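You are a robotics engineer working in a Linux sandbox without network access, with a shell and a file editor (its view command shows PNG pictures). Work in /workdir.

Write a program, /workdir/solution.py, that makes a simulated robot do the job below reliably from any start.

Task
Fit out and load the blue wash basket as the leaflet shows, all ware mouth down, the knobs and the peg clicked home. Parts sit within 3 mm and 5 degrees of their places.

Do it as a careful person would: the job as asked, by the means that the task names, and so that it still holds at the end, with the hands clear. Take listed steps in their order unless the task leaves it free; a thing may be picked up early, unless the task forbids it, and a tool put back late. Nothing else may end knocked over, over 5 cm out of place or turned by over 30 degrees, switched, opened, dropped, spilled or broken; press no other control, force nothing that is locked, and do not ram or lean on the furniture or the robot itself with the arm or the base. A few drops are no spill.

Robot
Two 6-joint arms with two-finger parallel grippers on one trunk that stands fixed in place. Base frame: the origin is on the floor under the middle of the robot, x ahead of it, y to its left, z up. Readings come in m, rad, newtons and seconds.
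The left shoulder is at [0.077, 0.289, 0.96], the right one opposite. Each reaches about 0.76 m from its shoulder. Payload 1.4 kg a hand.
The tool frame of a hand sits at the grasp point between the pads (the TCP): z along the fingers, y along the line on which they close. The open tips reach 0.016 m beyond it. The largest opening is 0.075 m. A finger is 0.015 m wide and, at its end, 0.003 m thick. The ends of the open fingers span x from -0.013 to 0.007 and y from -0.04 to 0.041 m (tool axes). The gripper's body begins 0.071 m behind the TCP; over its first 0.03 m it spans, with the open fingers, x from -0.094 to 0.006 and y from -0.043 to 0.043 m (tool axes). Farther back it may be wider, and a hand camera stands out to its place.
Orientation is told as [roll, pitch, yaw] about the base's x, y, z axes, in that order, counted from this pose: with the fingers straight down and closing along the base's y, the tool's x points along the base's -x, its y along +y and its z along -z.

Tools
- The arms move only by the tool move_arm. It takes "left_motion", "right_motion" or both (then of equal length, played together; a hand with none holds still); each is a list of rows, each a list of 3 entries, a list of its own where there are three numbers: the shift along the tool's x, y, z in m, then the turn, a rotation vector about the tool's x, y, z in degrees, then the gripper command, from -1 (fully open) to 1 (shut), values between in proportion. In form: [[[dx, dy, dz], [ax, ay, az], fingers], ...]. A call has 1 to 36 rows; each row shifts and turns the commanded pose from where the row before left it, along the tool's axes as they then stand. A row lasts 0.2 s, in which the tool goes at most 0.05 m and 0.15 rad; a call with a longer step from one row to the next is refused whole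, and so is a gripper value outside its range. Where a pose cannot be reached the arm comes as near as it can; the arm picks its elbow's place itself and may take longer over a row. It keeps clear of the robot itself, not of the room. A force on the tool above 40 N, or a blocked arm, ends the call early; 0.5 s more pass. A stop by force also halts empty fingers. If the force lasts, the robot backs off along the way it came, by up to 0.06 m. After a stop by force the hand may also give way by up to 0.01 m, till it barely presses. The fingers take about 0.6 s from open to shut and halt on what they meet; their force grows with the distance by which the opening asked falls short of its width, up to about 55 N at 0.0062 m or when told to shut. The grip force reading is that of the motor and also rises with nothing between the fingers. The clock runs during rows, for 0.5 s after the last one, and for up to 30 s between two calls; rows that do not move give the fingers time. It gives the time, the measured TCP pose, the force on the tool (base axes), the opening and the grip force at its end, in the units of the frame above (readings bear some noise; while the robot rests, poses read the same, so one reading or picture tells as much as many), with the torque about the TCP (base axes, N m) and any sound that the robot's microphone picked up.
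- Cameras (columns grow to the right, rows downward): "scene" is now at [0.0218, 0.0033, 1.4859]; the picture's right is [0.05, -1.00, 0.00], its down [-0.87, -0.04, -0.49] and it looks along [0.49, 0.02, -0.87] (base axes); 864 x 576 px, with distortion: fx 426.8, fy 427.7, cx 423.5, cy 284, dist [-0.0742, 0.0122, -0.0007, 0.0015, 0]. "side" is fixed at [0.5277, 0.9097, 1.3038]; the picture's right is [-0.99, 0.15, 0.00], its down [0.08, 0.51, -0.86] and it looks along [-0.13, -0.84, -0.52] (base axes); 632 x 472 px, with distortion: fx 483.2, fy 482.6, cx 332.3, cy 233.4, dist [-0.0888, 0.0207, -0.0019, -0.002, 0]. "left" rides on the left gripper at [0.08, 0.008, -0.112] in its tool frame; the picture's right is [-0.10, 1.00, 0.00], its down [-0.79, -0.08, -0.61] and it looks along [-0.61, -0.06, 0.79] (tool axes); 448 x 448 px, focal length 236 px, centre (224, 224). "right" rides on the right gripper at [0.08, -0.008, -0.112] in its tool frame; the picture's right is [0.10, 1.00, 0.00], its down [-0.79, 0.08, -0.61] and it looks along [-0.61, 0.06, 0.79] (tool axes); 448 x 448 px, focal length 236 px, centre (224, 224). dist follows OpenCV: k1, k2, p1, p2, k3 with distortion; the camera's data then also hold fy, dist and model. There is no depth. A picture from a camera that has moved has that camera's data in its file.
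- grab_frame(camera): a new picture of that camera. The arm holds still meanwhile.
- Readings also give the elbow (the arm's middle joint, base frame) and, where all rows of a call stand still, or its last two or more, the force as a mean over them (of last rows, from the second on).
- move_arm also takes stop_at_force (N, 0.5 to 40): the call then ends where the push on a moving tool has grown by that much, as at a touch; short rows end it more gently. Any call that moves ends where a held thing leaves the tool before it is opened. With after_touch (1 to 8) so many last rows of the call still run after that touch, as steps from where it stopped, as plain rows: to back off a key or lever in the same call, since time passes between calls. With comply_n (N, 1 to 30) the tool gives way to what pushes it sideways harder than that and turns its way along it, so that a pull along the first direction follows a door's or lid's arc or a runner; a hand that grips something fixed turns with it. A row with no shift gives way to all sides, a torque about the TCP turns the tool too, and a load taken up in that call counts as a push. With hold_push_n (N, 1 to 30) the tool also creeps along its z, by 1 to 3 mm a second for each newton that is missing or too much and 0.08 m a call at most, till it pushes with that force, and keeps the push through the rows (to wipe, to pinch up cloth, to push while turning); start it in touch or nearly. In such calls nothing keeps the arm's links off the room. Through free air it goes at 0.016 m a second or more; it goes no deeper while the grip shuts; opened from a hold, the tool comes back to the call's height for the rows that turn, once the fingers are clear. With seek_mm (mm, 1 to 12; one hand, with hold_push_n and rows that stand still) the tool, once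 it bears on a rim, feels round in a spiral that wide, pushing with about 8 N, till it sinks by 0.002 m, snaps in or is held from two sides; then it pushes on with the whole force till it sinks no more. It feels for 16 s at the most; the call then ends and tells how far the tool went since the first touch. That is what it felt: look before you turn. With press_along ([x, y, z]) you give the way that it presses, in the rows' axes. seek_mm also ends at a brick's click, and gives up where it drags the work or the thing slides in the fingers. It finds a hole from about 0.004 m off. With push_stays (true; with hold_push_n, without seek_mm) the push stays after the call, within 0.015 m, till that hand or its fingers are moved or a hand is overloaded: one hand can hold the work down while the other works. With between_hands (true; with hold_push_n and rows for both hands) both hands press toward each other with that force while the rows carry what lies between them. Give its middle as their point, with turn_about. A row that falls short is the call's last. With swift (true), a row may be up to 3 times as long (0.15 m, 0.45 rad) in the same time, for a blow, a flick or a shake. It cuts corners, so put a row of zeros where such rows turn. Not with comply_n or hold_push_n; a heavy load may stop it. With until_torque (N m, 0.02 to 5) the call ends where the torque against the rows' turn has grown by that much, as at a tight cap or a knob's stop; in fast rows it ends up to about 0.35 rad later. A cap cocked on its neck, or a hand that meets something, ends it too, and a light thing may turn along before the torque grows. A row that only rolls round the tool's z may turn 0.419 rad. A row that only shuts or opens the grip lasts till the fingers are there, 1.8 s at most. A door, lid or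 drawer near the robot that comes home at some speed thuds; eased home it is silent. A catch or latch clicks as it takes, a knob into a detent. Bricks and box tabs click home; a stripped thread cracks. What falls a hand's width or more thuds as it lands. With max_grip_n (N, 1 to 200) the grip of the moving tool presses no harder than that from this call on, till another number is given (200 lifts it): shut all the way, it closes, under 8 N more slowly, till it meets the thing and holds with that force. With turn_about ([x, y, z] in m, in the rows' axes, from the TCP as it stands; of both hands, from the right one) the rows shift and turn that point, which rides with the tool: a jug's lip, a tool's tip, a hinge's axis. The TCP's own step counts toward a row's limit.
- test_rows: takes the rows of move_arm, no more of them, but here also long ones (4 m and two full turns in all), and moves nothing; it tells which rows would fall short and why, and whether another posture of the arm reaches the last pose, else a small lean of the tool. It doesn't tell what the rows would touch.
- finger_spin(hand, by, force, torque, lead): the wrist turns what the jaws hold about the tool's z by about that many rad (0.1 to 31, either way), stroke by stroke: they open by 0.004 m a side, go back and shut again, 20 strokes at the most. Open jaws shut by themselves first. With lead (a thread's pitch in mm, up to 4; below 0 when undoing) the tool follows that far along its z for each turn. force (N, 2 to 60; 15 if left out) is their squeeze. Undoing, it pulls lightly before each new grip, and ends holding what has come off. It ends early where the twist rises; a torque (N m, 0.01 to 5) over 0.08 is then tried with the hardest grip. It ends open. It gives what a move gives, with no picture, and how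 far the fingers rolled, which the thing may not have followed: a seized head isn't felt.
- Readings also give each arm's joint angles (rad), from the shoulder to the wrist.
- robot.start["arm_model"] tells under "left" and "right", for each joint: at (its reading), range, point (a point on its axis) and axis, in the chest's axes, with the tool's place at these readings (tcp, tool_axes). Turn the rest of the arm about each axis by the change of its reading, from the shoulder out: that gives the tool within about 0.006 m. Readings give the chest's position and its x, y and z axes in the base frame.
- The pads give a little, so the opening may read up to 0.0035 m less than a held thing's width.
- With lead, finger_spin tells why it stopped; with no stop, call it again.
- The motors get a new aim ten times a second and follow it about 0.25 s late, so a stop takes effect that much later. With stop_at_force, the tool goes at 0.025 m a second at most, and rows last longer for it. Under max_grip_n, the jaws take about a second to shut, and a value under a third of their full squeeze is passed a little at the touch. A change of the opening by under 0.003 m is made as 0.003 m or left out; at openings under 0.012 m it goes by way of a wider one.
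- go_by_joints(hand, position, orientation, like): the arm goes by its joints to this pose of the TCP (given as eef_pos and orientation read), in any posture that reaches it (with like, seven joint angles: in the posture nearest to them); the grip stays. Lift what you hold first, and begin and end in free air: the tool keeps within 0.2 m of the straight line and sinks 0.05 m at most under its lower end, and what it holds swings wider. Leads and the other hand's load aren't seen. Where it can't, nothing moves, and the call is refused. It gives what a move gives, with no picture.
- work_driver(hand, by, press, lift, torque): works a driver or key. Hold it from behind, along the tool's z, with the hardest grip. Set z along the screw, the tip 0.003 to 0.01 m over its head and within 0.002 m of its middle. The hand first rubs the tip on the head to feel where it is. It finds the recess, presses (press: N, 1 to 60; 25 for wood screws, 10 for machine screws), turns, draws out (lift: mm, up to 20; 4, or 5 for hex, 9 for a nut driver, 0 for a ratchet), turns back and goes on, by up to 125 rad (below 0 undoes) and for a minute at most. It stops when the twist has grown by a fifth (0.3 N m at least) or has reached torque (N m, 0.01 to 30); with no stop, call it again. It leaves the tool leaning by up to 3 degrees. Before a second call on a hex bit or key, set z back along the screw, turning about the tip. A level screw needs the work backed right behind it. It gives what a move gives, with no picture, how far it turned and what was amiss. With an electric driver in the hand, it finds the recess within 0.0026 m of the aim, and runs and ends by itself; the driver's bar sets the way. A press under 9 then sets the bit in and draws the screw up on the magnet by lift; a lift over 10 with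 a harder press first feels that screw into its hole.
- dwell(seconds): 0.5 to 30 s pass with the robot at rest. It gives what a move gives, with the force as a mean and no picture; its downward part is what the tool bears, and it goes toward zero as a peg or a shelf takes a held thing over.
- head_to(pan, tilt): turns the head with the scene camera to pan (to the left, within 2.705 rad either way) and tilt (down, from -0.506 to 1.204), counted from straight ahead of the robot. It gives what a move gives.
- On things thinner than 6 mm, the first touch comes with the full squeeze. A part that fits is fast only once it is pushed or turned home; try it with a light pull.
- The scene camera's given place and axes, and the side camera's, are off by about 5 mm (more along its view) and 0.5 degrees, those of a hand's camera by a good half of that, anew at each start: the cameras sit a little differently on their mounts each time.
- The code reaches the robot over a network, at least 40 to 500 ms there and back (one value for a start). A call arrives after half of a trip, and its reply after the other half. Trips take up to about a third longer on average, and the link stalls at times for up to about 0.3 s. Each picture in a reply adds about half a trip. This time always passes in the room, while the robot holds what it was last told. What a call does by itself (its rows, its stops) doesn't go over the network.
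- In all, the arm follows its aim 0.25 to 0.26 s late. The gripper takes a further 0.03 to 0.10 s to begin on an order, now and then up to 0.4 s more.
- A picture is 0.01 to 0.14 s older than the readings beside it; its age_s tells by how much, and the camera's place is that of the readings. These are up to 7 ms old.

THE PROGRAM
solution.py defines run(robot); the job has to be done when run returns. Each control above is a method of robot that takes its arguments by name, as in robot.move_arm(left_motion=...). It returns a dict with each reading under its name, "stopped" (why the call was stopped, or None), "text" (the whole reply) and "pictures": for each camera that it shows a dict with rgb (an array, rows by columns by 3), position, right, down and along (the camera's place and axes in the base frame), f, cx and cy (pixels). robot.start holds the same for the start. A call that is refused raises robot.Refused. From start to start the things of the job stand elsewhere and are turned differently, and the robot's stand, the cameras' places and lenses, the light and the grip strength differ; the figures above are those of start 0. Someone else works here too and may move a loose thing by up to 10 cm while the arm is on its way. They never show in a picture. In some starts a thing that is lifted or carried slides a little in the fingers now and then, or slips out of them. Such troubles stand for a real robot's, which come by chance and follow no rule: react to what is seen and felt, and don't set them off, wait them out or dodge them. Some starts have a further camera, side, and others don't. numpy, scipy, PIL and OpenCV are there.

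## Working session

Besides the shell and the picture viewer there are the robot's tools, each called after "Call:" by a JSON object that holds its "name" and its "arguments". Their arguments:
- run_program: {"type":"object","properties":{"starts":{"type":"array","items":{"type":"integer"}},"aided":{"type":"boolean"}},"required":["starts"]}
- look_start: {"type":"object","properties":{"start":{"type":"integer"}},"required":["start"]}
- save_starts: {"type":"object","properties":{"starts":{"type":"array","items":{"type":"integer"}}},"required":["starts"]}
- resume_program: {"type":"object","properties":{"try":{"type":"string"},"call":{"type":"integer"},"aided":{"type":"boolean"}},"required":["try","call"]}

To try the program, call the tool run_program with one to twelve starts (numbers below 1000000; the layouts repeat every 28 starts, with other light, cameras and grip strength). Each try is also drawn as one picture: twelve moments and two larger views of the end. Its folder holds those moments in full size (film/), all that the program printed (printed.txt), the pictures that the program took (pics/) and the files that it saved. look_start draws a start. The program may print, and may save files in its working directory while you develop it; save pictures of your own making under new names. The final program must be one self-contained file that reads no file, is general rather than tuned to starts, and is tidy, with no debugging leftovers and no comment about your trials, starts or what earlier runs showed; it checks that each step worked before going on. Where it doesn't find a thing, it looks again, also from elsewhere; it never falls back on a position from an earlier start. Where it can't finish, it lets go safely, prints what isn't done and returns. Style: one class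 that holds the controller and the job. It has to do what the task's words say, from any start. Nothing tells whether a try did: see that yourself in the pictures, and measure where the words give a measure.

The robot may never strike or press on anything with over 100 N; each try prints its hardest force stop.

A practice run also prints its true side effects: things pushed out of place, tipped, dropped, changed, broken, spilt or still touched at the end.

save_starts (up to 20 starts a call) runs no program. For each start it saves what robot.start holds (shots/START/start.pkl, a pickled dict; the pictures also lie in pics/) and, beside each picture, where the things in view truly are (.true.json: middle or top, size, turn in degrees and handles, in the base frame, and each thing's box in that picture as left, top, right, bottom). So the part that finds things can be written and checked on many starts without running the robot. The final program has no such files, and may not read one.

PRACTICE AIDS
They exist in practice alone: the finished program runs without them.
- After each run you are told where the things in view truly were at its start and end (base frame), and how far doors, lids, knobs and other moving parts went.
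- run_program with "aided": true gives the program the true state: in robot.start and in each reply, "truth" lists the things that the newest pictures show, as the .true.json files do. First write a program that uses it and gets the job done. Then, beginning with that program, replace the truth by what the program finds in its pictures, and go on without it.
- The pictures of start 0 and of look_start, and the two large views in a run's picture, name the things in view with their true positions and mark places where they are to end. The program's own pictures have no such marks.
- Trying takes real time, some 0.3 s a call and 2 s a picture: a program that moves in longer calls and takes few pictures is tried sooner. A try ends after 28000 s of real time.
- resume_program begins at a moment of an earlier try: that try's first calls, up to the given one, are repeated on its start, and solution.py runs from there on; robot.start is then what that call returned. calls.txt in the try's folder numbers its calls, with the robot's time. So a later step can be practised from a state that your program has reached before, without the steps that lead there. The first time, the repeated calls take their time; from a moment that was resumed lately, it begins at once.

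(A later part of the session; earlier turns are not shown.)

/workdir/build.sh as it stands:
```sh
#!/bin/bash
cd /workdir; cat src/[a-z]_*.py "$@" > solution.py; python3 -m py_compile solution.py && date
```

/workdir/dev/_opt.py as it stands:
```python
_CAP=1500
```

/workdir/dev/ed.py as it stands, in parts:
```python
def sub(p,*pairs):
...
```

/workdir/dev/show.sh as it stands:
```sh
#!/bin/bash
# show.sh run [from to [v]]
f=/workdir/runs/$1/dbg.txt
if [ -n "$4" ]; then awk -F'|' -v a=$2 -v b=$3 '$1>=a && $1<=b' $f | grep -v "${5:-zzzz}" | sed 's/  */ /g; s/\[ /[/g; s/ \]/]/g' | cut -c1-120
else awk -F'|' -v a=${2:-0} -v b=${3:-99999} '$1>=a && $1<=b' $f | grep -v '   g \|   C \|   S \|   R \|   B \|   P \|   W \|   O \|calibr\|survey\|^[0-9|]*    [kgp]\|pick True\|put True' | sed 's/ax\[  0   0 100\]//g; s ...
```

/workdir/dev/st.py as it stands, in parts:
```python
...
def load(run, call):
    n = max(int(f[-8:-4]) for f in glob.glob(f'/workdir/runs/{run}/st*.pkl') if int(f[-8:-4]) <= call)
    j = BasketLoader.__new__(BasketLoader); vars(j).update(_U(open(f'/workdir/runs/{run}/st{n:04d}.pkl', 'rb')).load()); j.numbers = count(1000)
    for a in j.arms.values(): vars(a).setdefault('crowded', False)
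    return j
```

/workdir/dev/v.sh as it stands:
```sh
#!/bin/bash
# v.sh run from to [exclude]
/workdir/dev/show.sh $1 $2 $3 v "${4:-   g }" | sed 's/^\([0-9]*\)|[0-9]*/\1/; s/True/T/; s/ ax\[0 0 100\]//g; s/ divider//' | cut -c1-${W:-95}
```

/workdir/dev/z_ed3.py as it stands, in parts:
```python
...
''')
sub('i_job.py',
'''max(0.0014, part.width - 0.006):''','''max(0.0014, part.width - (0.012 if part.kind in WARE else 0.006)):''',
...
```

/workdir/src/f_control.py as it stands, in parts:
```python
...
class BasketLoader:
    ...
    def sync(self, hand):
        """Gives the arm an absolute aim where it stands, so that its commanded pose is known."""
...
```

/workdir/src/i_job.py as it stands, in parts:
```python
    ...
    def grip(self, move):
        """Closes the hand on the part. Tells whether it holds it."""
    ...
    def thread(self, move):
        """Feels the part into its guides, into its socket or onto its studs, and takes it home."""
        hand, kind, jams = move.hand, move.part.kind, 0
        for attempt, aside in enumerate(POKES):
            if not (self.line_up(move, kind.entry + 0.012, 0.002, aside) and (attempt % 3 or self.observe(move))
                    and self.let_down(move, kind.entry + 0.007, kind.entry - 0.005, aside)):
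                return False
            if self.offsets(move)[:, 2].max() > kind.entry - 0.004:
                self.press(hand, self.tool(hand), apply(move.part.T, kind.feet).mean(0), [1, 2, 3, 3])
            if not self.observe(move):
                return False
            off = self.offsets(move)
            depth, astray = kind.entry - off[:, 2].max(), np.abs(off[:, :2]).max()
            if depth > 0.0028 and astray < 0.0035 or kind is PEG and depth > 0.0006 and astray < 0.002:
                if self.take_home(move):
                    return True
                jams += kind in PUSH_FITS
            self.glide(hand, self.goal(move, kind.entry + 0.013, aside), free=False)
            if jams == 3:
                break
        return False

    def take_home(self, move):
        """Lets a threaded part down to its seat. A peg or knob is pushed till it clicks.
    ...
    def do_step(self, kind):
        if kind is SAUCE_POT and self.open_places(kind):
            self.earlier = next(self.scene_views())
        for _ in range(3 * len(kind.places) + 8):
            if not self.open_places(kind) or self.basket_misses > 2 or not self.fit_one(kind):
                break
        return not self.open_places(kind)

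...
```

View /workdir/v/a.png

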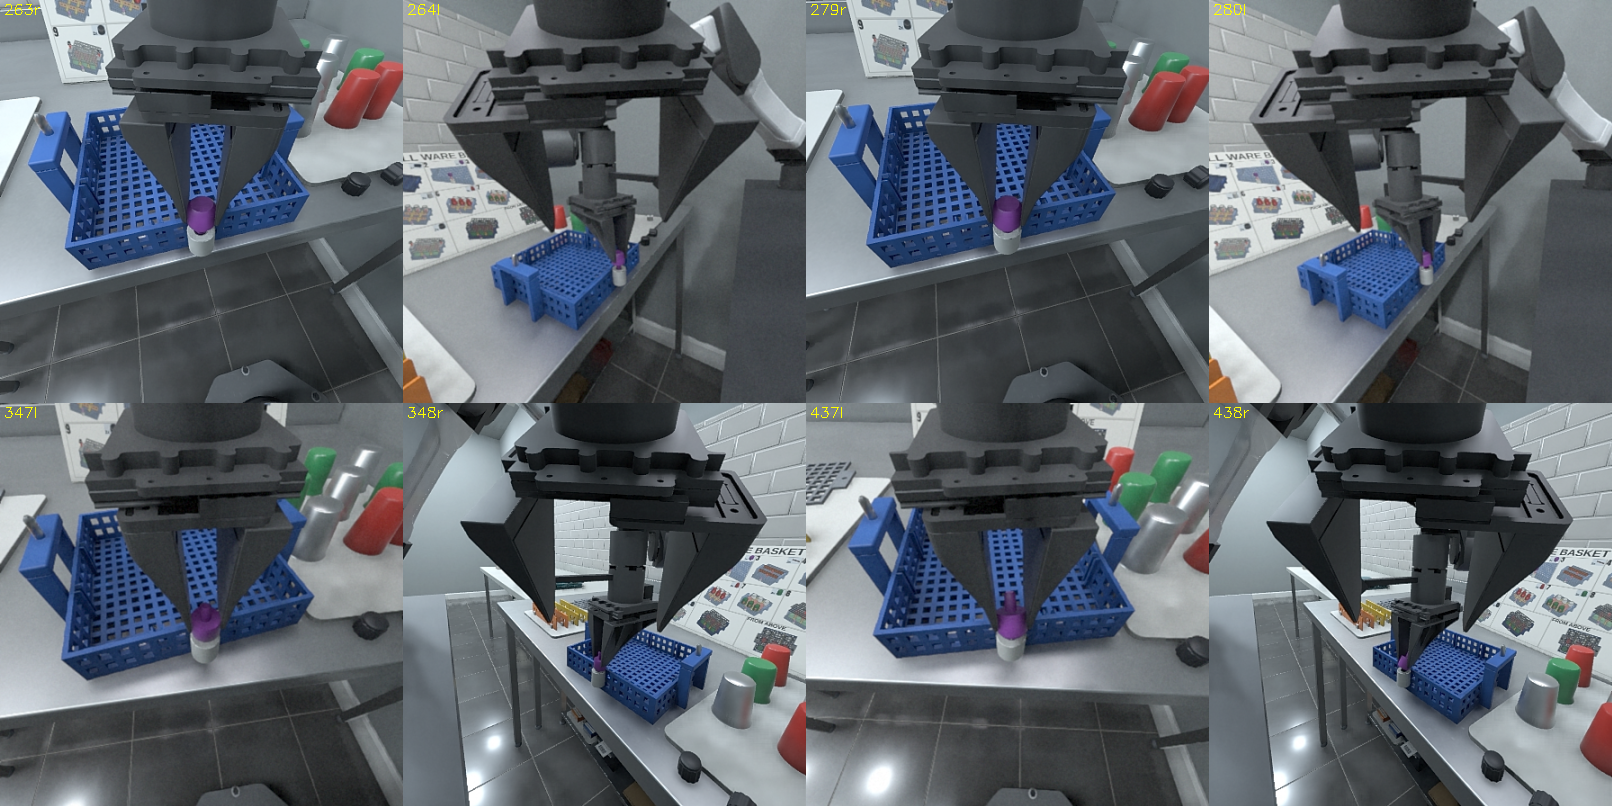

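```bash
cd /workdir; export OMP_NUM_THREADS=1; python3 dev/pv.py 039_start376 6 2.6 234:174,190,100,120 245:174,190,100,120 263:174,190,100,120 279:174,190,100,120 299:174,190,100,120 307:174,190,100,120 264:190,230,100,120 280:190,230,100,120 039_start354/101:174,190,100,120 039_start361/126:174,190,100,120  039_start376/325:174,190,100,120 330:174,190,100,120; W=100 dev/v.sh 039_start354 92 103 | grep -v " B "; sed -n 295,350p src/h_look.py
```

```text
92 W l T 0.33 0.56 n309
92 P l peg right T 0.90 n36 [0.1 0.7 -0.9][-0.2 -0.1 0.]
92 O T [[-1.8, -1.2, 24.0]]
99 C T 6 [-0.5 0.7 1.7] yaw 0.1 [-0.9 -1.1 0.7]
100 Push 3 T [-0.4 -0.2 -1.8][0. 0.1 -0.] z72.8 [0.4 0.7 4.9]
101 P r peg right T 0.78 n25 [-0.1 0.1 0.3][-0. -0. -0.]
102 W l T 0.31 0.53 n282
102 P l peg right T 0.78 n14 [0.1 0.2 -0.3][-0. -0. -0.]
102 O T [[-0.0, 0.4, 9.1]]
103 SOUND heard: snap
103 Push 22 T [-4.4 -4. -5.5][-1.2 1.4 -0.] z59.3 [-0.3 0.9 22.4]
    def likeliest_fit(self, part, views):
        """The fit near a part's last known place that agrees best with two views and rests on something; or None."""
        def nearby(points):
            return np.linalg.norm((points - point)[:, :2], axis=1) < 0.06 + lift / 2

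        kind, point, solids = part.kind, self.pose_of(part)[:3, 3], self.standing(part)
        guesses = [T for T in (self.pose_of(part), *(self.basket() @ place for place in self.open_places(kind)))
                   if np.linalg.norm((T[:3, 3] - point)[:2]) < 0.04]
        best = (1.08 if kind is SAUCE_POT else 0.9, None)
        alone = distance(point[None], solids)[0] > 0.04 + kind.corners.max()
        for lift, (first, second) in product((0, 0.013, 0.038, 0.025, 0.055, 0.072), (views, views[::-1])):
            if first is views[0] and (best[0] > 1.6 or lift and alone):
                break
            turns = any_attitudes(kind, self.pose_of(part))
            fits = find_part(first, kind, turns, self.support, lift, nearby, solids, True)
            for fit in fits + [fit_part(first, kind, T, doubt(0.004, turn), 11, solids)
                               for T in guesses for turn in (0.01, 0.1) if not lift]:
                other = fit_part(second, kind, fit.T, fit.covariance + 3 * LOOK_NOISE, 11, solids)
                fit = fit_part(first, kind, other.T, other.covariance + 3 * LOOK_NOISE, 5, solids)
                points = apply(other.T, kind.surface)
                lowest = points[points[:, 2].argmin()]
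                gap = min(distance(points, self.obstacles(part)).min(), lowest[2] - self.support(lowest))
                score = sum(likeness(v, kind, f) * min(1, f.count / 20) for v, f in ((first, fit), (second, other)))
                score += 0.04 * (other.T[2, 2] > 0.97 and kind is not PEG) - 0.5 * (not -0.007 < gap < 0.013)
                best = (score, other) if score > best[0] else best
        return best[1]

    def examine(self, part):
        """Looks at a part from two sides to settle where and how it lies. Forgets it if it is not there."""
        kind, point = part.kind, self.pose_of(part)[:3, 3]
        hand = "left" if point[1] > 0.03 else "right"
        self.set_fingers(hand, FULL_OPENING)
        views = []
        for yaw in (-40, 40):
            views.append(self.look_at(hand, point, 0.14 + 2 * kind.corners.max() ** 1.2, yaw, 0, part))
            if part.frame == "basket":
                self.sight_basket(views[-1])
        fit = self.likeliest_fit(part, views)
        if fit is None:
            self.parts.remove(part)
            self.mirages += [pose(point)] * (not part.tried)
            return False
        T, part.covariance, part.examined = fit.T, fit.covariance, True
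        if T[2, 2] > 0.98 and abs(self.at_rest(part, T)[2, 3] - T[2, 3]) < 0.005:
            T = self.at_rest(part, T)
            part.covariance = doubt([0.002, 0.002, 0.0005], [0.008, 0.008, 0.02])
        if kind is KNOB and T[2, 2] > 0.9:
            hole = sum(find_ring(view, T @ pose(0.009 * UP), 0.002)[0] for view in views)
            T = T @ pose(turn=rx(np.pi * (hole > 16)))
        self.set_pose(part, T)
        for other in self.neighbours(part, 0.18 if part.upset else 0.13):
            sighted = [self.sight_part(view, other, doubt([0.003, 0.003, 0], 0, other.T)) for view in views]
            other.examined = any(sighted) or not part.upset
        part.upset = False
        return True
```

View /workdir/v/a.png

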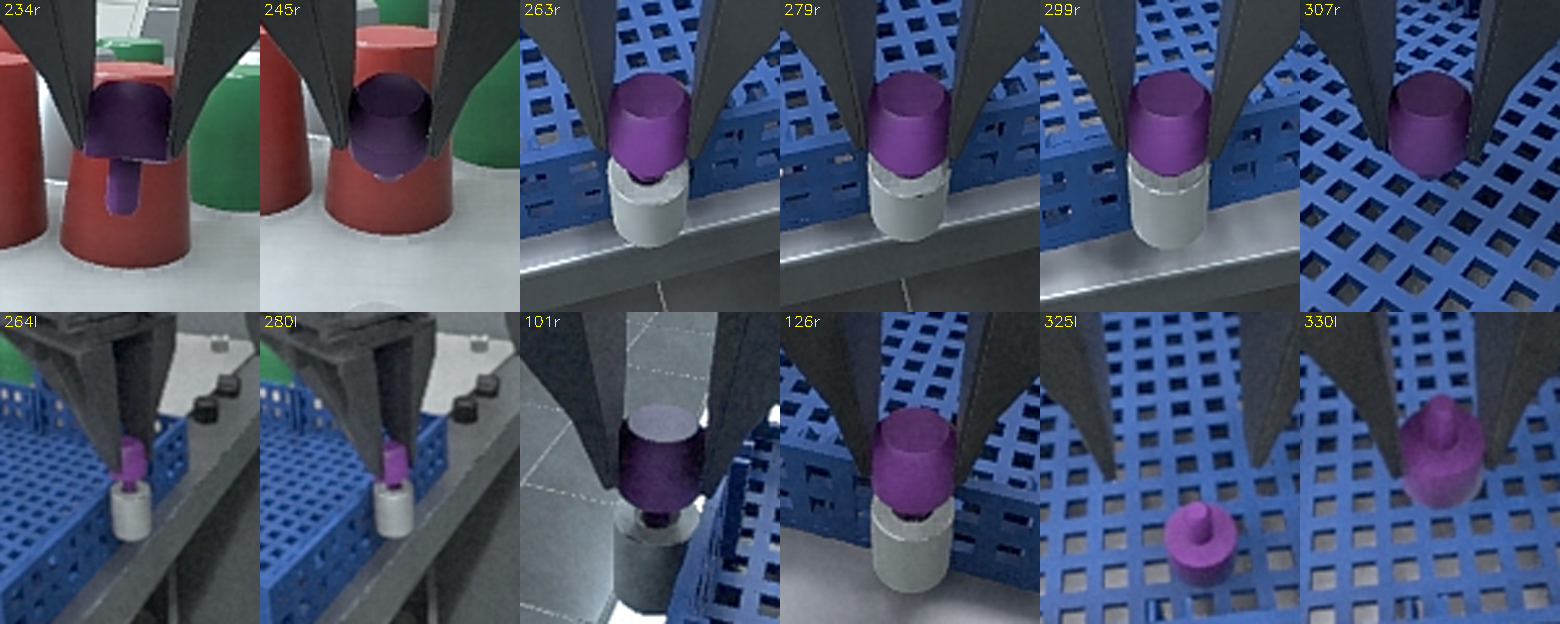

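```bash
cd /workdir; W=125 dev/v.sh 039_start358 490 640 NOTHING | grep -v " B [lr] T\| W [lr] T\| P [lr] .* table T" | head -75; cat dev.sh
```

```text
492 C T 4 [0.6 1.1 0.7] yaw -0.1 [-2. -1.3 0.5]
492 put T
494 g T [0.5 1.4 -0.6][0.1 -0.1 0.1] z113.7 [0.1 -0.8 -0.1]
496 P r tasti basket T 0.91 n57 [0.3 -0.9 0.][-0. -0. -0.]
496 CHECK tasting cup T [-0.3 0.9 0.] 
496 PLAN tasting cup [530 -295 781] right tilt 25 w39 -> place [484 49 780] t4
500 g T [18.4 1.1 10.][-0.2 -1.2 1.8] z99.7 [0.8 0.2 0.7]
501 g T [18.7 0.7 8.4][-0.1 -1.2 1.4] z98.1 [1.1 -0.2 -0.2]
502 g T [20.1 0.5 8.4][-0.1 -1.6 1.3] z98.1 [1.4 0.1 0.1]
503 g T [19.7 0.5 7.1][-0.1 -1.5 1.2] z96.8 [0.7 0.5 0.3]
504 g T [17.5 0.5 4.5][-0.1 -1.2 1.2] z94.2 [1.4 0.6 -0.6]
505 g T [17.2 0.2 8.2][0. -1.4 -0.2] z132.4 [-0.2 -0.2 -0.5]
505 pick False open 55.8 F 0
510 P r knob table False 0.00 n0 [0. 0. 0.][0. 0. 0.]
510 P r knob table False 0.00 n0 [0. 0. 0.][0. 0. 0.]
510 examine tasting cup T [529 -295 781] t7
510 PLAN tasting cup [529 -295 781] right tilt 31 w39 -> place [484 49 780] t5
514 g T [14.1 1.7 1.4][0.1 -0.2 1.3] z90.8 [0.4 -0.6 0.4]
515 g T [14. 1.8 1.][-0. -0.2 1.3] z90.4 [1.3 -0.5 -0.4]
516 g T [14. 1.5 1.][-0. -0.2 1.2] z90.5 [0.8 1. -0.1]
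517 g T [14.1 1.1 1.2][-0. -0.3 1.1] z90.7 [0.3 0.2 -0.7]
518 g T [14.5 0.6 1.9][-0. -0.4 1.1] z91.3 [1.3 -0.1 -0.7]
519 g T [16.5 0.4 2.5][0. -0.8 0.] z123.8 [-0.2 -0.1 -0.5]
519 pick False open 53.7 F 0
524 P r knob table False 0.00 n0 [0. 0. 0.][0. 0. 0.]
524 P r knob table False 0.00 n0 [0. 0. 0.][0. 0. 0.]
524 examine tasting cup T [530 -295 781] t7
524 PLAN tasting cup [530 -295 781] right tilt 36 w39 -> place [484 49 780] t3
528 g T [14.7 2. 2.4][0.1 -0.4 1.2] z91.4 [0.3 -0.3 0.9]
529 g T [16.1 2.2 3.2][0.1 -0.8 1.3] z92.2 [0.8 -0.5 -0.6]
530 g T [16.2 2.2 3.3][0.1 -0.8 1.3] z92.4 [1.6 -0.4 0.5]
531 g T [15.3 2.3 2.5][0.1 -0.7 1.3] z91.5 [0.4 -0.2 -0.3]
532 g T [16.7 2.1 4.][0. -0.9 1.1] z93.0 [0.2 -0.4 0.5]
533 g T [15.3 -0.6 -1.][0. -0.2 -0.2] z122.1 [-0.8 1.7 -0.4]
533 pick False open 53.7 F 0
538 P r knob table False 0.00 n0 [0. 0. 0.][0. 0. 0.]
538 examine tasting cup T [529 -295 781] t7
538 PLAN tasting cup [529 -295 781] right tilt 40 w39 -> place [484 49 780] t4
542 g T [14.9 1.3 3.7][0.3 -0.5 1.1] z92.6 [0.5 -0.7 0.4]
543 g T [16.4 1.6 4.4][0.2 -0.9 1.1] z93.3 [0.8 0.5 -0.2]
544 g T [16.7 1.8 4.5][0.2 -1. 1.1] z93.3 [0.4 -1.3 0.2]
545 g T [16.4 2.5 4.1][0.2 -0.9 1.2] z92.9 [1.3 0.1 -0.4]
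546 g T [16. 2.5 3.7][0.2 -0.8 1.2] z92.5 [0. -0.7 0.2]
547 g T [13.9 1.2 -0.3][0. -0.2 0.1] z122.2 [-0.2 -0.7 -0.8]
547 pick False open 53.7 F 0
552 P r knob table False 0.00 n0 [0. 0. 0.][0. 0. 0.]
552 P r knob table False 0.00 n0 [0. 0. 0.][0. 0. 0.]
552 examine tasting cup T [530 -295 781] t8
552 PLAN tasting cup [530 -295 781] right tilt 43 w39 -> place [484 49 780] t5
556 g T [13.4 2.7 2.4][0.1 -0.6 1.5] z91.3 [0.7 0.5 0.5]
557 g T [13.5 2.7 2.5][0.1 -0.6 1.4] z91.4 [0. -0.5 -0.2]
558 g T [13.6 2.7 2.5][0.1 -0.6 1.4] z91.4 [0.2 -0.7 0.]
559 g T [14.6 2.7 3.6][0.1 -0.8 1.4] z92.5 [0.3 0.1 0.5]
560 g T [15.7 2.6 4.3][0.1 -1.1 1.3] z93.2 [0.6 -0.4 0.5]
561 g T [14.1 0.6 1.2][0.2 -0.7 -0.2] z124.4 [-1.1 -0.3 -0.3]
561 pick False open 53.7 F 0
566 P r knob table False 0.00 n0 [0. 0. 0.][0. 0. 0.]
566 P r knob table False 0.00 n0 [0. 0. 0.][0. 0. 0.]
566 examine tasting cup T [529 -295 781] t6
566 PLAN tasting cup [529 -295 781] right tilt 46 w39 -> place [484 49 780] t5
570 g T [14.6 2.2 3.7][0.1 -0.5 1.1] z92.0 [0. 0. 0.1]
571 g T [14.1 2.4 2.9][0.1 -0.6 1.1] z91.1 [1. 0.5 0.]
572 g T [14.8 2.5 3.6][0.2 -0.7 1.2] z91.8 [1.3 0.9 -0.3]
573 g T [16. 2.9 4.7][0.3 -0.9 1.3] z93.0 [1.5 -0.5 -0.1]
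574 g T [15.7 3.2 4.2][0.3 -1. 1.3] z92.5 [2.5 -0.1 0.8]
575 g T [15.2 0.2 1.7][0. -0.5 -0.2] z124.2 [-0.7 0.3 -0.1]
575 pick False open 55.8 F 0
580 P r knob table False 0.00 n0 [0. 0. 0.][0. 0. 0.]
580 P r knob table False 0.00 n0 [0. 0. 0.][0. 0. 0.]
580 examine tasting cup T [529 -295 781] t7
580 PLAN tasting cup [529 -295 781] right tilt 25 w39 -> place [484 49 780] t4
584 g T [17.1 1.3 13.4][-0.1 -1.8 1.4] z103.6 [0.3 -0.8 0.7]
585 g T [18.4 1.4 12.5][-0. -2. 1.3] z102.7 [0.9 -0.7 0.6]
586 g T [17. 1.1 10.4][-0. -1.6 1.3] z100.5 [0.7 1.1 0.1]
587 g T [17.9 1.1 10.7][-0. -1.7 1.2] z100.9 [0.3 1.3 0.5]
#!/bin/bash
# [CAP=n] [HOOK=file] dev.sh [only-list|all] [run-dir call]
cd /workdir; echo "_CAP=${CAP:-900}" > dev/_opt.py
[ -n "$1" ] && [ "$1" != all ] && echo "_ONLY='$1'.split(',')" >> dev/_opt.py
[ -n "$2" ] && python3 -c "
import base64,zlib,sys
print('_STATE=%r;_CALL=$3'%base64.b64encode(zlib.compress(open('runs/$2/st%04d.pkl'%$3,'rb').read())))" >> dev/_opt.py
./build.sh dev/_opt.py $HOOK dev/tail.py
```

```bash
cd /workdir; W=125 dev/v.sh 039_start358 596 660 NOTHING | grep -v " B [lr] T\| W [lr] T\| P [lr] .* table " | head -50; sed -n 95,281p src/f_control.py; python3 - <<'E'
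import pickle
L=pickle.load(open('runs/039_start358/log.pkl','rb'))
for n in (497,498,499,500,501,504,513,514):
    r=L[n][2]; print(n,L[n][0],[round(x,3) for x in r.get('right_joint angles',[])], r.get('stopped'), r.get('text','')[:200].replace('\n',' | '))
E
```

```text
598 g T [13.4 1.6 1.7][0.1 -0.6 1.1] z91.2 [0.4 -0.5 0.9]
599 g T [14.8 1.1 3.9][-0.1 -0.7 0.9] z93.5 [1.1 -0.2 -0.1]
600 g T [16.8 1.1 5.6][-0.1 -1. 0.9] z95.1 [-0.2 0.7 -1.1]
601 g T [17.6 1. 6.4][-0.1 -1.2 0.8] z95.9 [0.2 -0.4 0.3]
602 g T [17.1 0.9 5.9][-0.1 -1.1 0.8] z95.4 [1. -0.3 -0.8]
603 g T [14.8 -0.4 1.9][0. -0.5 -0.1] z127.3 [-0.7 0.6 -0.7]
603 pick False open 55.8 F 0
608 examine tasting cup T [529 -295 781] t8
608 PLAN tasting cup [529 -295 781] right tilt 36 w39 -> place [484 49 780] t7
612 g T [14.6 1.4 1.9][0.2 -0.4 1.3] z91.0 [0.8 0. 0.4]
613 g T [17. 0.4 3.5][-0.1 -0.9 1.] z92.6 [0.1 0.5 0.3]
614 g T [16.4 0.6 3.2][-0.2 -0.9 1.] z92.3 [0.7 0.4 -0.9]
615 g T [16. 0.6 3.][-0.2 -0.8 1.] z92.1 [0.5 0.1 -0.4]
616 g T [15.9 0.9 3.][-0.2 -0.8 1.] z92.1 [1.7 -0.4 0.4]
617 g T [13.7 0.6 -2.8][0. -0.1 0.] z119.3 [-0.1 0.2 -0.7]
617 pick False open 53.7 F 0
622 examine tasting cup T [529 -295 781] t8
622 PLAN tasting cup [529 -295 781] right tilt 52 w39 -> place [484 49 780] t4
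626 g T [13.8 1.5 1.1][0.4 -0.1 1.] z88.6 [0.6 -1.1 0.5]
627 g T [14.2 2. 2.5][0.4 -0.3 1.] z90.0 [-0.3 0.3 0.]
628 g T [14.7 2. 3.][0.4 -0.6 1.] z90.5 [0.8 -0.1 0.1]
629 g T [15.3 2.1 4.][0.4 -0.8 1.] z91.5 [0.6 0.3 -0.4]
630 g T [15.2 2.5 4.3][0.5 -0.7 1.1] z91.8 [0.9 -0.4 -0.3]
631 g T [13.1 0.1 1.9][-0.1 -0.6 -0.1] z123.8 [-1. 0.5 0.5]
631 pick False open 53.7 F 0
636 examine tasting cup T [529 -295 781] t7
636 PLAN tasting cup [692 -124 781] right tilt 52 w39 -> place [484 49 780] t4
640 g T [11.8 7.6 7.1][0.5 -0.5 1.2] z94.3 [-0.6 0.6 1.2]
641 g T [10.7 6.5 2.2][0.4 -0.3 1.1] z89.4 [2. 0.6 -0.7]
642 g T [10.9 6.1 2.][0.4 -0.3 1.] z89.3 [2. 1.1 -0.8]
643 g T [11. 6.2 2.][0.4 -0.4 1.] z89.3 [2.4 1.2 0.1]
644 g T [11.2 6.1 2.9][0.4 -0.4 1.] z90.2 [2. 0.4 0.2]
645 g T [16.5 3.7 25.5][0.6 -2.6 -0.1] z145.7 [0.6 -0.4 0.5]
645 pick False open 53.7 F 0
647 SOUND f reach, approached as far as the arm can: row 5 (row 5: the arm is stretched; short by 0.013 m and 0.017
648 g sync right T [0.2 0.1 1.5][0.1 -0.1 0.1]
652 examine tasting cup T [695 -127 781] t5
652 PLAN tasting cup [532 -296 781] right tilt 40 w39 -> place [484 49 780] t4
656 g T [-1.8 -0.9 1.8][0. -0.4 -0.4] z90.6 [-0.3 0.4 0.4]
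657 g T [-1.6 -0.2 -0.6][0. -0. -0.2] z88.3 [-2.2 -1. 0.1]
658 g T [0.3 0. 0.6][0. -0.1 -0.1] z89.5 [-1.3 -0.1 0.7]
659 g T [-1.4 0.2 0.7][0. -0. 0.1] z67.6 [-0.3 0.4 0.7]
660 pick T open 40.5 F 8
        """The height of the table, a tray or the basket's floor under the point."""
        probe = np.array([[*point[:2], TABLE + 0.004]])
        return TABLE + TRAY_TOP * (not self.trays or distance(probe, self.trays + [(BASKET, self.basket())])[0] < 0)

    # ------------------------------------------------------------ moving

    def take_joints(self, hand, q):
        arm = self.arms[hand]
        if q is not None:
            arm.play, arm.q = np.clip(arm.play + q - arm.q, -BACKLASH, BACKLASH), q

    def take_reply(self, reply):
        heard = reply["text"].lower().partition("heard")[2]
        self.reply, self.clicks = reply, self.clicks + ("snap" in heard or "click" in heard)
        for hand in SIDE:
            self.take_joints(hand, inverse(hand, self.read_pose(hand)))

    def sync(self, hand):
        """Gives the arm an absolute aim where it stands, so that its commanded pose is known."""
        arm, place = self.arms[hand], self.read_pose(hand)
        with suppress(self.robot.Refused):
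            self.take_reply(self.robot.go_by_joints(
                hand=hand, position=self.reply[hand + "_eef_pos"], orientation=self.reply[hand + "_orientation"],
                like=self.reply[hand + "_joint angles"]))
            arm.command, arm.synced = place, True

    def send(self, hand, commands, **options):
        """Plays a list of commanded poses, one or more rows each. Tells whether all were played.

        The robot takes rows to 0.1 mm and 0.01 degrees, so what rounding leaves over goes into the next row.
        """
        arm, rows, last = self.arms[hand], [], self.arms[hand].command
        for T in commands:
            step = to_vector(inv(last) @ T)
            n = int(max(np.linalg.norm(step[:3]) / 0.048, np.linalg.norm(step[3:]) / 0.145)) + 1
            for rows_left in range(n, 0, -1):
                step = to_vector(inv(last) @ T) / rows_left
                shift, turn = step[:3].round(4), np.degrees(step[3:]).round(2)
                rows.append([shift.tolist(), turn.tolist(), float(arm.grip)])
                last = last @ to_pose(np.r_[shift, rad(turn)])
        for i in range(0, len(rows), 36):
            self.take_reply(self.robot.move_arm(**{hand + "_motion": rows[i:i + 36]}, **options))
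            arm.crowded = "the other arm" in self.reply["text"]
            if self.reply["stopped"] or "out of reach" in self.reply["text"]:
                arm.command, arm.synced = self.read_pose(hand), False
                if self.reply["stopped"]:
                    self.arms[OTHER[hand]].synced = False
                else:
                    self.sync(hand)
                return False
        arm.command = last
        return True

    def make_way(self, hand):
        """Parks the other hand if it has just kept this one from moving. Tells whether it did."""
        crowded = self.arms[hand].crowded and not self.held(OTHER[hand])
        if crowded:
            self.park(OTHER[hand])
        return crowded

    def drive(self, hand, path, rest=1, free=True):
        """Follows a path of joint angles, leading each joint by its friction, which it learns in free air."""
        arm = self.arms[hand]
        start, before = arm.q, arm.q - arm.play
        aim = inverse(hand, arm.command)
        aim, way, commands = start.copy() if aim is None else aim, np.zeros(6), []
        for q in path:
            moves = np.abs(q - before) > rad(0.04)
            way[moves] = np.sign(q - before)[moves]
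            before = np.where(moves, q, before)
            aim = np.where(way == 0, aim, q + way * BACKLASH + np.where(way > 0, arm.lag[1], arm.lag[0]))
            commands.append(forward(hand, np.clip(aim, JOINT_LOW, JOINT_HIGH)))
        played = self.send(hand, commands + commands[-1:] * rest)
        if played and free and arm.synced and np.linalg.norm(self.reply[hand + "_wrist_force"]) < 4:
            for j in np.flatnonzero(way):
                side, gain = int(way[j] > 0), 0.35 if abs(arm.q[j] - start[j]) < rad(6) else 0.15
                change = gain * np.clip(aim[j] - arm.q[j] - arm.lag[side, j], -FRICTION[j], FRICTION[j])
                arm.lag[side, j] += change
                arm.lag[1 - side, j] += 0.4 * change
            arm.lag = np.clip(arm.lag, [-2 * FRICTION, -0.2 * FRICTION], [0.2 * FRICTION, 2 * FRICTION])
        return played

    def glide(self, hand, T, speed=0.012, **options):
        """Moves the tool straight to T, by speed metres a row, easing in at the end."""
        now = self.tool(hand)
        step = to_vector(inv(now) @ T)
        n = int(max(np.linalg.norm(step[:3]) / speed, np.linalg.norm(step[3:]) / (6 * speed)) + 0.8)
        shares = [*np.arange(1, n) / n, 1 - 0.3 / n, 1] if n else [1]
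        path = [self.joints(hand, now @ to_pose(step * share)) for share in shares]
        if any(q is None for q in path) or np.minimum(path[-1] - JOINT_LOW, JOINT_HIGH - path[-1]).min() < 0:
            return False
        return self.drive(hand, path, **options) or self.make_way(hand) and self.drive(hand, path[-2:], **options)

    def settle(self, hand, T, points, within):
        """Glides to T, and again till these points of the tool lie that near to where they belong."""
        for _ in range(4):
            if not self.glide(hand, T):
                return False
            off = np.linalg.norm((apply(self.tool(hand), points) - apply(T, points))[:, :2], axis=1).max()
            if off < within:
                break
        return off < within + 0.004

    def creep(self, hand, T, point, clear):
        """Lets the tool down to T in small steps, steering a point of it back onto its plumb line after each.

        It stops early where the tool no longer follows, because it rests on something. Higher than clear
        above T it is more likely held by the joints' friction, so it is given more time there.
        """
        arm, behind = self.arms[hand], 0
        for _ in range(16):
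            tool = self.tool(hand)
            off = apply(T, point) - apply(tool, point)
            high = -off[2] > clear
            if off[2] > -0.0005 or behind > (0.007 if high else 0.0024):
                break
            turn, pivot = rz(0.6 * yaw_of(T @ inv(tool))), apply(arm.command, point)
            down = 0.002 if np.linalg.norm(off[:2]) < 0.0009 else 0.0012
            if not self.send(hand, [pose(pivot + [*0.7 * off[:2], -down], turn) @ shifted(arm.command, -pivot)] * 2):
                return False
            sunk = (tool - self.tool(hand))[2, 3]
            behind = 0 if high and sunk > down / 2 else max(0, behind + down - sunk)
        return True

    def push(self, hand, poses, point, forces):
        """Leads the tool through the poses, a row each, while a point of it bears on something with those forces."""
        path = []
        for T, force in zip(poses, forces):
            q = self.joints(hand, T)
            if q is None:
                return False
            places = np.array([apply(forward(hand, q + 1e-4 * e), point) for e in np.eye(7, 6)])
            path.append(q + (places[:6] - places[6]) @ force / 1e-4 / STIFFNESS)
        return self.drive(hand, path, free=False)

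    def press(self, hand, T, point, forces):
        return self.push(hand, [T] * len(forces), point, np.outer(forces, -UP))

    def route(self, hand, T):
        """The joint path to T that goes up as far as the things on the way need, across, and down."""
        arm, part = self.arms[hand], self.held(hand)
        ends, goal, routes = (self.tool(hand), T), self.joints(hand, T), []
        for level in np.arange(min(end[2, 3] for end in ends), 1.14, 0.02):
            vias = [self.raised(hand, end, level - end[2, 3]) if level > end[2, 3] else end for end in ends]
            vias = [None if via is None else self.joints(hand, via) for via in vias]
            if goal is None or any(q is None for q in vias):
                continue
            across = [self.modelled_pose(hand, q) for q in [vias[0]] + joint_path(*vias)]
            spheres = self.spheres(hand, across, self.opening(hand), part)
            room, apart = gaps(spheres, self.obstacles(part)).min(), sphere_gaps(spheres, self.other_arm(hand)).min()
            routes.append(Record(room=min(room, 0.018), apart=apart, path=(
                joint_path(arm.q, vias[0], 0.07) + joint_path(*vias) + joint_path(vias[1], goal, 0.06))))
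            if room >= 0.018:
                break
        return max(routes, key=lambda route: route.room, default=None)

    def travel(self, hand, T):
        """Goes to T through free air, after the other hand has made way if it has to and can."""
        arm, parking = self.arms[hand], T is PARKED[hand]
        arm.local, arm.watching = np.eye(4), None
        for _ in range(2):
            if not arm.synced:
                self.sync(hand)
            route = self.route(hand, T)
            if route is None:
                return False
            if route.apart < ARM_GAP and not parking:
                if self.held(OTHER[hand]):
                    return False
                self.park(OTHER[hand])
            if self.drive(hand, route.path):
                return True
            if parking or not self.make_way(hand):
                break
        return False

    def park(self, hand):
        for _ in range(2):
            if np.linalg.norm(self.tool(hand)[:3, 3] - PARKED[hand][:3, 3]) > 0.05:
                self.travel(hand, PARKED[hand])

    def set_fingers(self, hand, opening, **options):
        arm = self.arms[hand]
        grip, arm.grip = arm.grip, np.clip(1 - 2 * opening / FULL_OPENING, -1, 1)
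        if options or grip != arm.grip:
            self.send(hand, [arm.command], **options)

497 move_arm [0.895, 1.0, 0.0, 0.805, 0.935, 1.915, 0.627] None clock: 980.9 | left_eef_pos: [0.4269, 0.2567, 0.9796] | left_orientation: [-0.084, -0.55, -1.174] | left_wrist_force: [-0.2, 0.2, -0.4] | left_mean force: [-0.47, 0.11, -0.19] | left_ft_torque: [0.03, 0.02, 0.0
498 move_arm [0.026, 0.702, 0.0, 1.379, 0.651, 1.587, -0.026] None clock: 985.2 | left_eef_pos: [0.427, 0.2566, 0.9796] | left_orientation: [-0.084, -0.55, -1.177] | left_wrist_force: [0.0, -0.4, -0.3] | left_mean force: [-0.58, -0.48, 0.2] | left_ft_torque: [0.0, 0.0, 0.01] | l
499 grab_frame [] None taken
500 move_arm [0.023, 0.717, 0.0, 1.433, 0.565, 1.588, -0.024] None clock: 987.0 | left_eef_pos: [0.427, 0.2566, 0.9796] | left_orientation: [-0.084, -0.55, -1.177] | left_wrist_force: [-0.2, 0.2, -0.3] | left_ft_torque: [-0.02, 0.01, 0.04] | left_grip_width: 0.075 | left_finger_
501 move_arm [0.023, 0.719, 0.0, 1.438, 0.557, 1.59, -0.017] None clock: 988.5 | left_eef_pos: [0.4271, 0.2566, 0.9796] | left_orientation: [-0.084, -0.55, -1.177] | left_wrist_force: [-1.1, -0.1, 0.6] | left_ft_torque: [0.05, -0.01, 0.01] | left_grip_width: 0.075 | left_finger
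504 move_arm [0.023, 0.721, 0.0, 1.449, 0.546, 1.59, -0.014] None clock: 992.7 | left_eef_pos: [0.4272, 0.2565, 0.9796] | left_orientation: [-0.084, -0.55, -1.177] | left_wrist_force: [-0.8, 0.1, -0.3] | left_ft_torque: [0.02, 0.0, 0.0] | left_grip_width: 0.075 | left_finger_fo
513 grab_frame [] None taken
514 move_arm [0.033, 0.648, 0.0, 1.623, 0.356, 1.614, 0.031] None clock: 1021.3 | left_eef_pos: [0.4278, 0.2557, 0.9795] | left_orientation: [-0.082, -0.55, -1.178] | left_wrist_force: [-0.8, 0.0, -0.1] | left_ft_torque: [0.01, 0.01, 0.01] | left_grip_width: 0.075 | left_finger
```

```bash
cd /workdir; python3 - <<'E'
import pickle,numpy as np,re
L=pickle.load(open('runs/039_start358/log.pkl','rb'))
for n in range(484,501):
    r=L[n][2]; t=r.get('text','')
    extra=[l for l in t.split('\n') if not re.match(r'(clock|left_|right_|chest|head)',l)]
    a=L[n][1]
    print(n,L[n][0],{k:(len(v) if isinstance(v,list) else v) for k,v in a.items()},r.get('right_eef_pos'),[round(x,2) for x in r.get('right_joint angles',[])], ' '.join(extra)[:300])
E
W=125 dev/v.sh 039_start358 470 496 NOTHING | grep " g \|SOUND\|STOP"; sed -n 1,34p src/f_control.py
```

```text
484 move_arm {'right_motion': 2} [0.4927, 0.1073, 0.8033] [0.75, 1.05, 0.0, 1.03, 0.46, 1.54, -0.08] right joints allow a turn about the tool's z of: [2.094, -1.92]
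485 move_arm {'right_motion': 2} [0.4924, 0.1078, 0.8036] [0.75, 1.05, 0.0, 1.03, 0.46, 1.54, -0.08] right joints allow a turn about the tool's z of: [2.094, -1.92]
486 move_arm {'right_motion': 2} [0.492, 0.108, 0.8036] [0.75, 1.05, 0.0, 1.03, 0.46, 1.54, -0.08] right joints allow a turn about the tool's z of: [2.094, -1.92]
487 move_arm {'right_motion': 4} [0.4917, 0.1094, 0.816] [0.75, 1.05, 0.0, 0.97, 0.52, 1.53, -0.08] right joints allow a turn about the tool's z of: [2.094, -1.92]
488 move_arm {'right_motion': 4} [0.4925, 0.1098, 0.8131] [0.76, 1.05, 0.0, 0.98, 0.51, 1.54, -0.08] right joints allow a turn about the tool's z of: [2.094, -1.92]
489 move_arm {'right_motion': 2} [0.488, 0.106, 0.8049] [0.76, 1.05, 0.0, 1.01, 0.5, 1.54, -0.07] right joints allow a turn about the tool's z of: [2.094, -1.92]
490 move_arm {'right_motion': 2} [0.489, 0.1069, 0.8038] [0.76, 1.06, 0.0, 1.0, 0.5, 1.54, -0.07] right joints allow a turn about the tool's z of: [2.094, -1.92]
491 move_arm {'right_motion': 2} [0.4916, 0.11, 0.8038] [0.76, 1.07, 0.0, 0.98, 0.5, 1.54, -0.07] right joints allow a turn about the tool's z of: [2.094, -1.92]
492 move_arm {'right_motion': 2} [0.4915, 0.11, 0.8037] [0.76, 1.07, 0.0, 0.98, 0.5, 1.54, -0.07] right joints allow a turn about the tool's z of: [2.094, -1.92]
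493 move_arm {'right_motion': 1} [0.4912, 0.1098, 0.8024] [0.76, 1.07, 0.0, 0.98, 0.5, 1.54, -0.07] right joints allow a turn about the tool's z of: [2.094, -1.92]
494 move_arm {'right_motion': 6} [0.4918, 0.1112, 0.853] [0.76, 1.03, 0.0, 0.86, 0.66, 1.54, -0.08] right joints allow a turn about the tool's z of: [2.094, -1.92]
495 move_arm {'right_motion': 13} [0.4317, 0.1131, 0.8683] [0.9, 1.0, 0.0, 0.8, 0.94, 1.91, 0.62] right joints allow a turn about the tool's z of: [1.396, 0.0]
496 grab_frame {'camera': 'right'} None [] taken
497 move_arm {'right_motion': 1} [0.4319, 0.1135, 0.87] [0.9, 1.0, 0.0, 0.81, 0.94, 1.92, 0.63] right joints allow a turn about the tool's z of: [1.396, 0.0]
498 move_arm {'right_motion': 18} [0.5488, -0.2916, 0.8562] [0.03, 0.7, 0.0, 1.38, 0.65, 1.59, -0.03] right joints allow a turn about the tool's z of: [2.094, -2.094]
499 grab_frame {'camera': 'right'} None [] taken
500 move_arm {'right_motion': 5} [0.5506, -0.2927, 0.8377] [0.02, 0.72, 0.0, 1.43, 0.56, 1.59, -0.02] right joints allow a turn about the tool's z of: [2.094, -2.094]
475 g T [0.9 1.7 4.][0.3 -0.4 0.1] z110.6 [-0.7 -0.9 -0.3]
476 g T [-1. -0.5 -0.7][0.2 -0. -0.] z77.8 [0. -0.3 0.5]
478 g T [2.2 2.2 4.][0.5 -0.6 -0.1] z76.6 [-0.9 -0.1 0.4]
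487 g T [1. 0.4 -2.3][0.1 -0.1 0.2] z77.3 [0.6 0.8 0.2]
488 g T [1.8 1.1 2.5][0.4 -0.4 -0.] z75.1 [0. -0.4 0.6]
494 g T [0.5 1.4 -0.6][0.1 -0.1 0.1] z113.7 [0.1 -0.8 -0.1]

# ---------------------------------------------------------------- controller and job

FRICTION = rad([0.15, 0.85, 0.5, 0.4, 0.33, 0.35])
BACKLASH = rad([0.15, 0.04, 0.04, 0.03, 0.04, 0.1])
STIFFNESS = np.array([80, 80, 80, 11, 10, 10])
ARM_SPREAD = np.r_[rad([0.6, 0.6, 1.0, 3.0, 1.8, 2.2]), 0.012, 0.006, 0.004]
LOOK_NOISE, NO_DOUBT = doubt(0.0007, rad(0.15)), np.zeros((6, 6))
HOVER, ARM_GAP, BLOCKED = 0.05, 0.055, 100
POKES = np.vstack([np.zeros((2, 2)), 0.002 * circle(6)[:, :2], 0.004 * circle(10)[:, :2]])
PARKED = {hand: pose([0.22, 0.39 * s, 1.1], tool_axes(rad(30 * s), rad(30))) for hand, s in SIDE.items()}


class BasketLoader:
    """Drives both arms, keeps track of every part, and does the leaflet's steps in their order."""

    def __init__(self, robot):
        self.robot, self.reply = robot, robot.start
        self.arms = {}
        for hand in SIDE:
            read = self.read_pose(hand)
            self.arms[hand] = Record(
                command=read, q=inverse(hand, read), lag=np.array([-FRICTION, FRICTION]), play=np.zeros(6),
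                synced=False, crowded=False, grip=-1.0, mount=CAMERA_IN_TOOL[hand], mounts=[], local=np.eye(4),
                looks=0, watching=None)
        # The filter's state: each arm's joint offsets and shift, then the basket's x, y and turn.
        self.state = np.zeros(21)
        self.covariance = np.diag(np.r_[ARM_SPREAD, ARM_SPREAD, 0.002, 0.002, 0.006] ** 2)
        self.parts, self.trays, self.fixtures, self.bounds, self.mirages = [], [], [], [STAND], []
        self.numbers, self.clicks, self.basket_misses = count(), 0, 0
        self.arranged = self.earlier = None

    # ------------------------------------------------------------ where things are
```

```bash
cd /workdir/dev; cp -r ../src src_c13; python3 - <<'E'
from ed import sub
sub('f_control.py','''        """Glides to T, and again till these points of the tool lie that near to where they belong."""
        for _ in range(4):
''','''        """Glides to T, and again till these points of the tool lie that near to where they belong.

        An arm that stays far off has another commanded pose than is thought, and is given a new one.
        """
        for attempt in range(4):
''','''            if off < within:
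                break
        return off < within + 0.004
''','''            if off < within:
                break
            if attempt == 1 and off > 0.008:
                self.sync(hand)
        return off < within + 0.004
''')
sub('i_job.py','''        """Feels the part into its guides, into its socket or onto its studs, and takes it home."""
''','''        """Feels the part into its guides, into its socket or onto its studs, and takes it home.

        A peg that does not click is left standing in its socket, to be pushed in a new grip.
        """
''','''                if self.take_home(move):
                    return True
                jams''','''                if self.take_home(move) or kind is PEG and jams and depth > 0.004:
                    return True
                jams''','range(3 * len(kind.places) + 8)','range(3 * len(kind.places) + 10)')
E
cd ..; diff -r dev/src_c13 src; export OMP_NUM_THREADS=1; CAP=1500 ./dev.sh all; timeout 60 python3 dev/smoke.py 038_start353 30 2>&1 | tail -3; ./build.sh; awk 'length>120' solution.py | wc -l; grep -c "^class " solution.py; grep -n "^class \|^import\|^from\|open(\|print(" solution.py; sed -n 1,20p solution.py
```

```text
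diff -r dev/src_c13/f_control.py src/f_control.py
189,190c189,193
<         """Glides to T, and again till these points of the tool lie that near to where they belong."""
<         for _ in range(4):
---
>         """Glides to T, and again till these points of the tool lie that near to where they belong.
> 
>         An arm that stays far off has another commanded pose than is thought, and is given a new one.
>         """
>         for attempt in range(4):
195a199,200
>             if attempt == 1 and off > 0.008:
>                 self.sync(hand)
diff -r dev/src_c13/i_job.py src/i_job.py
275c275,278
<         """Feels the part into its guides, into its socket or onto its studs, and takes it home."""
---
>         """Feels the part into its guides, into its socket or onto its studs, and takes it home.
> 
>         A peg that does not click is left standing in its socket, to be pushed in a new grip.
>         """
288c291
<                 if self.take_home(move):
---
>                 if self.take_home(move) or kind is PEG and jams and depth > 0.004:
448c451
<         for _ in range(3 * len(kind.places) + 8):
---
>         for _ in range(3 * len(kind.places) + 10):
diverged 30 move_arm
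cpu 11 calls 30
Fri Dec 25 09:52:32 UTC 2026
0
1
2:from contextlib import suppress
3:from itertools import chain, count, islice, product
4:from types import SimpleNamespace as Record
6:import cv2
7:import numpy as np
8:from scipy.spatial.transform import Rotation
937:class BasketLoader:
2260:            print("Stopped early:", error)
2267:                print(f"Not done: {len(self.open_places(kind))} x {kind.name}")
"""Fits out and loads the wash basket: peg, dividers, ware mouth down, hold-down grid and lock knobs."""
from contextlib import suppress
from itertools import chain, count, islice, product
from types import SimpleNamespace as Record

import cv2
import numpy as np
from scipy.spatial.transform import Rotation

# ---------------------------------------------------------------- poses

TABLE = 0.74
UP = np.array([0.0, 0.0, 1.0])
FINGERS_DOWN = np.diag([-1.0, 1.0, -1.0])
SIDE = {"left": 1, "right": -1}
OTHER = {"left": "right", "right": "left"}
rad = np.radians


def rx(a):
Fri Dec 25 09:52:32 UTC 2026
```

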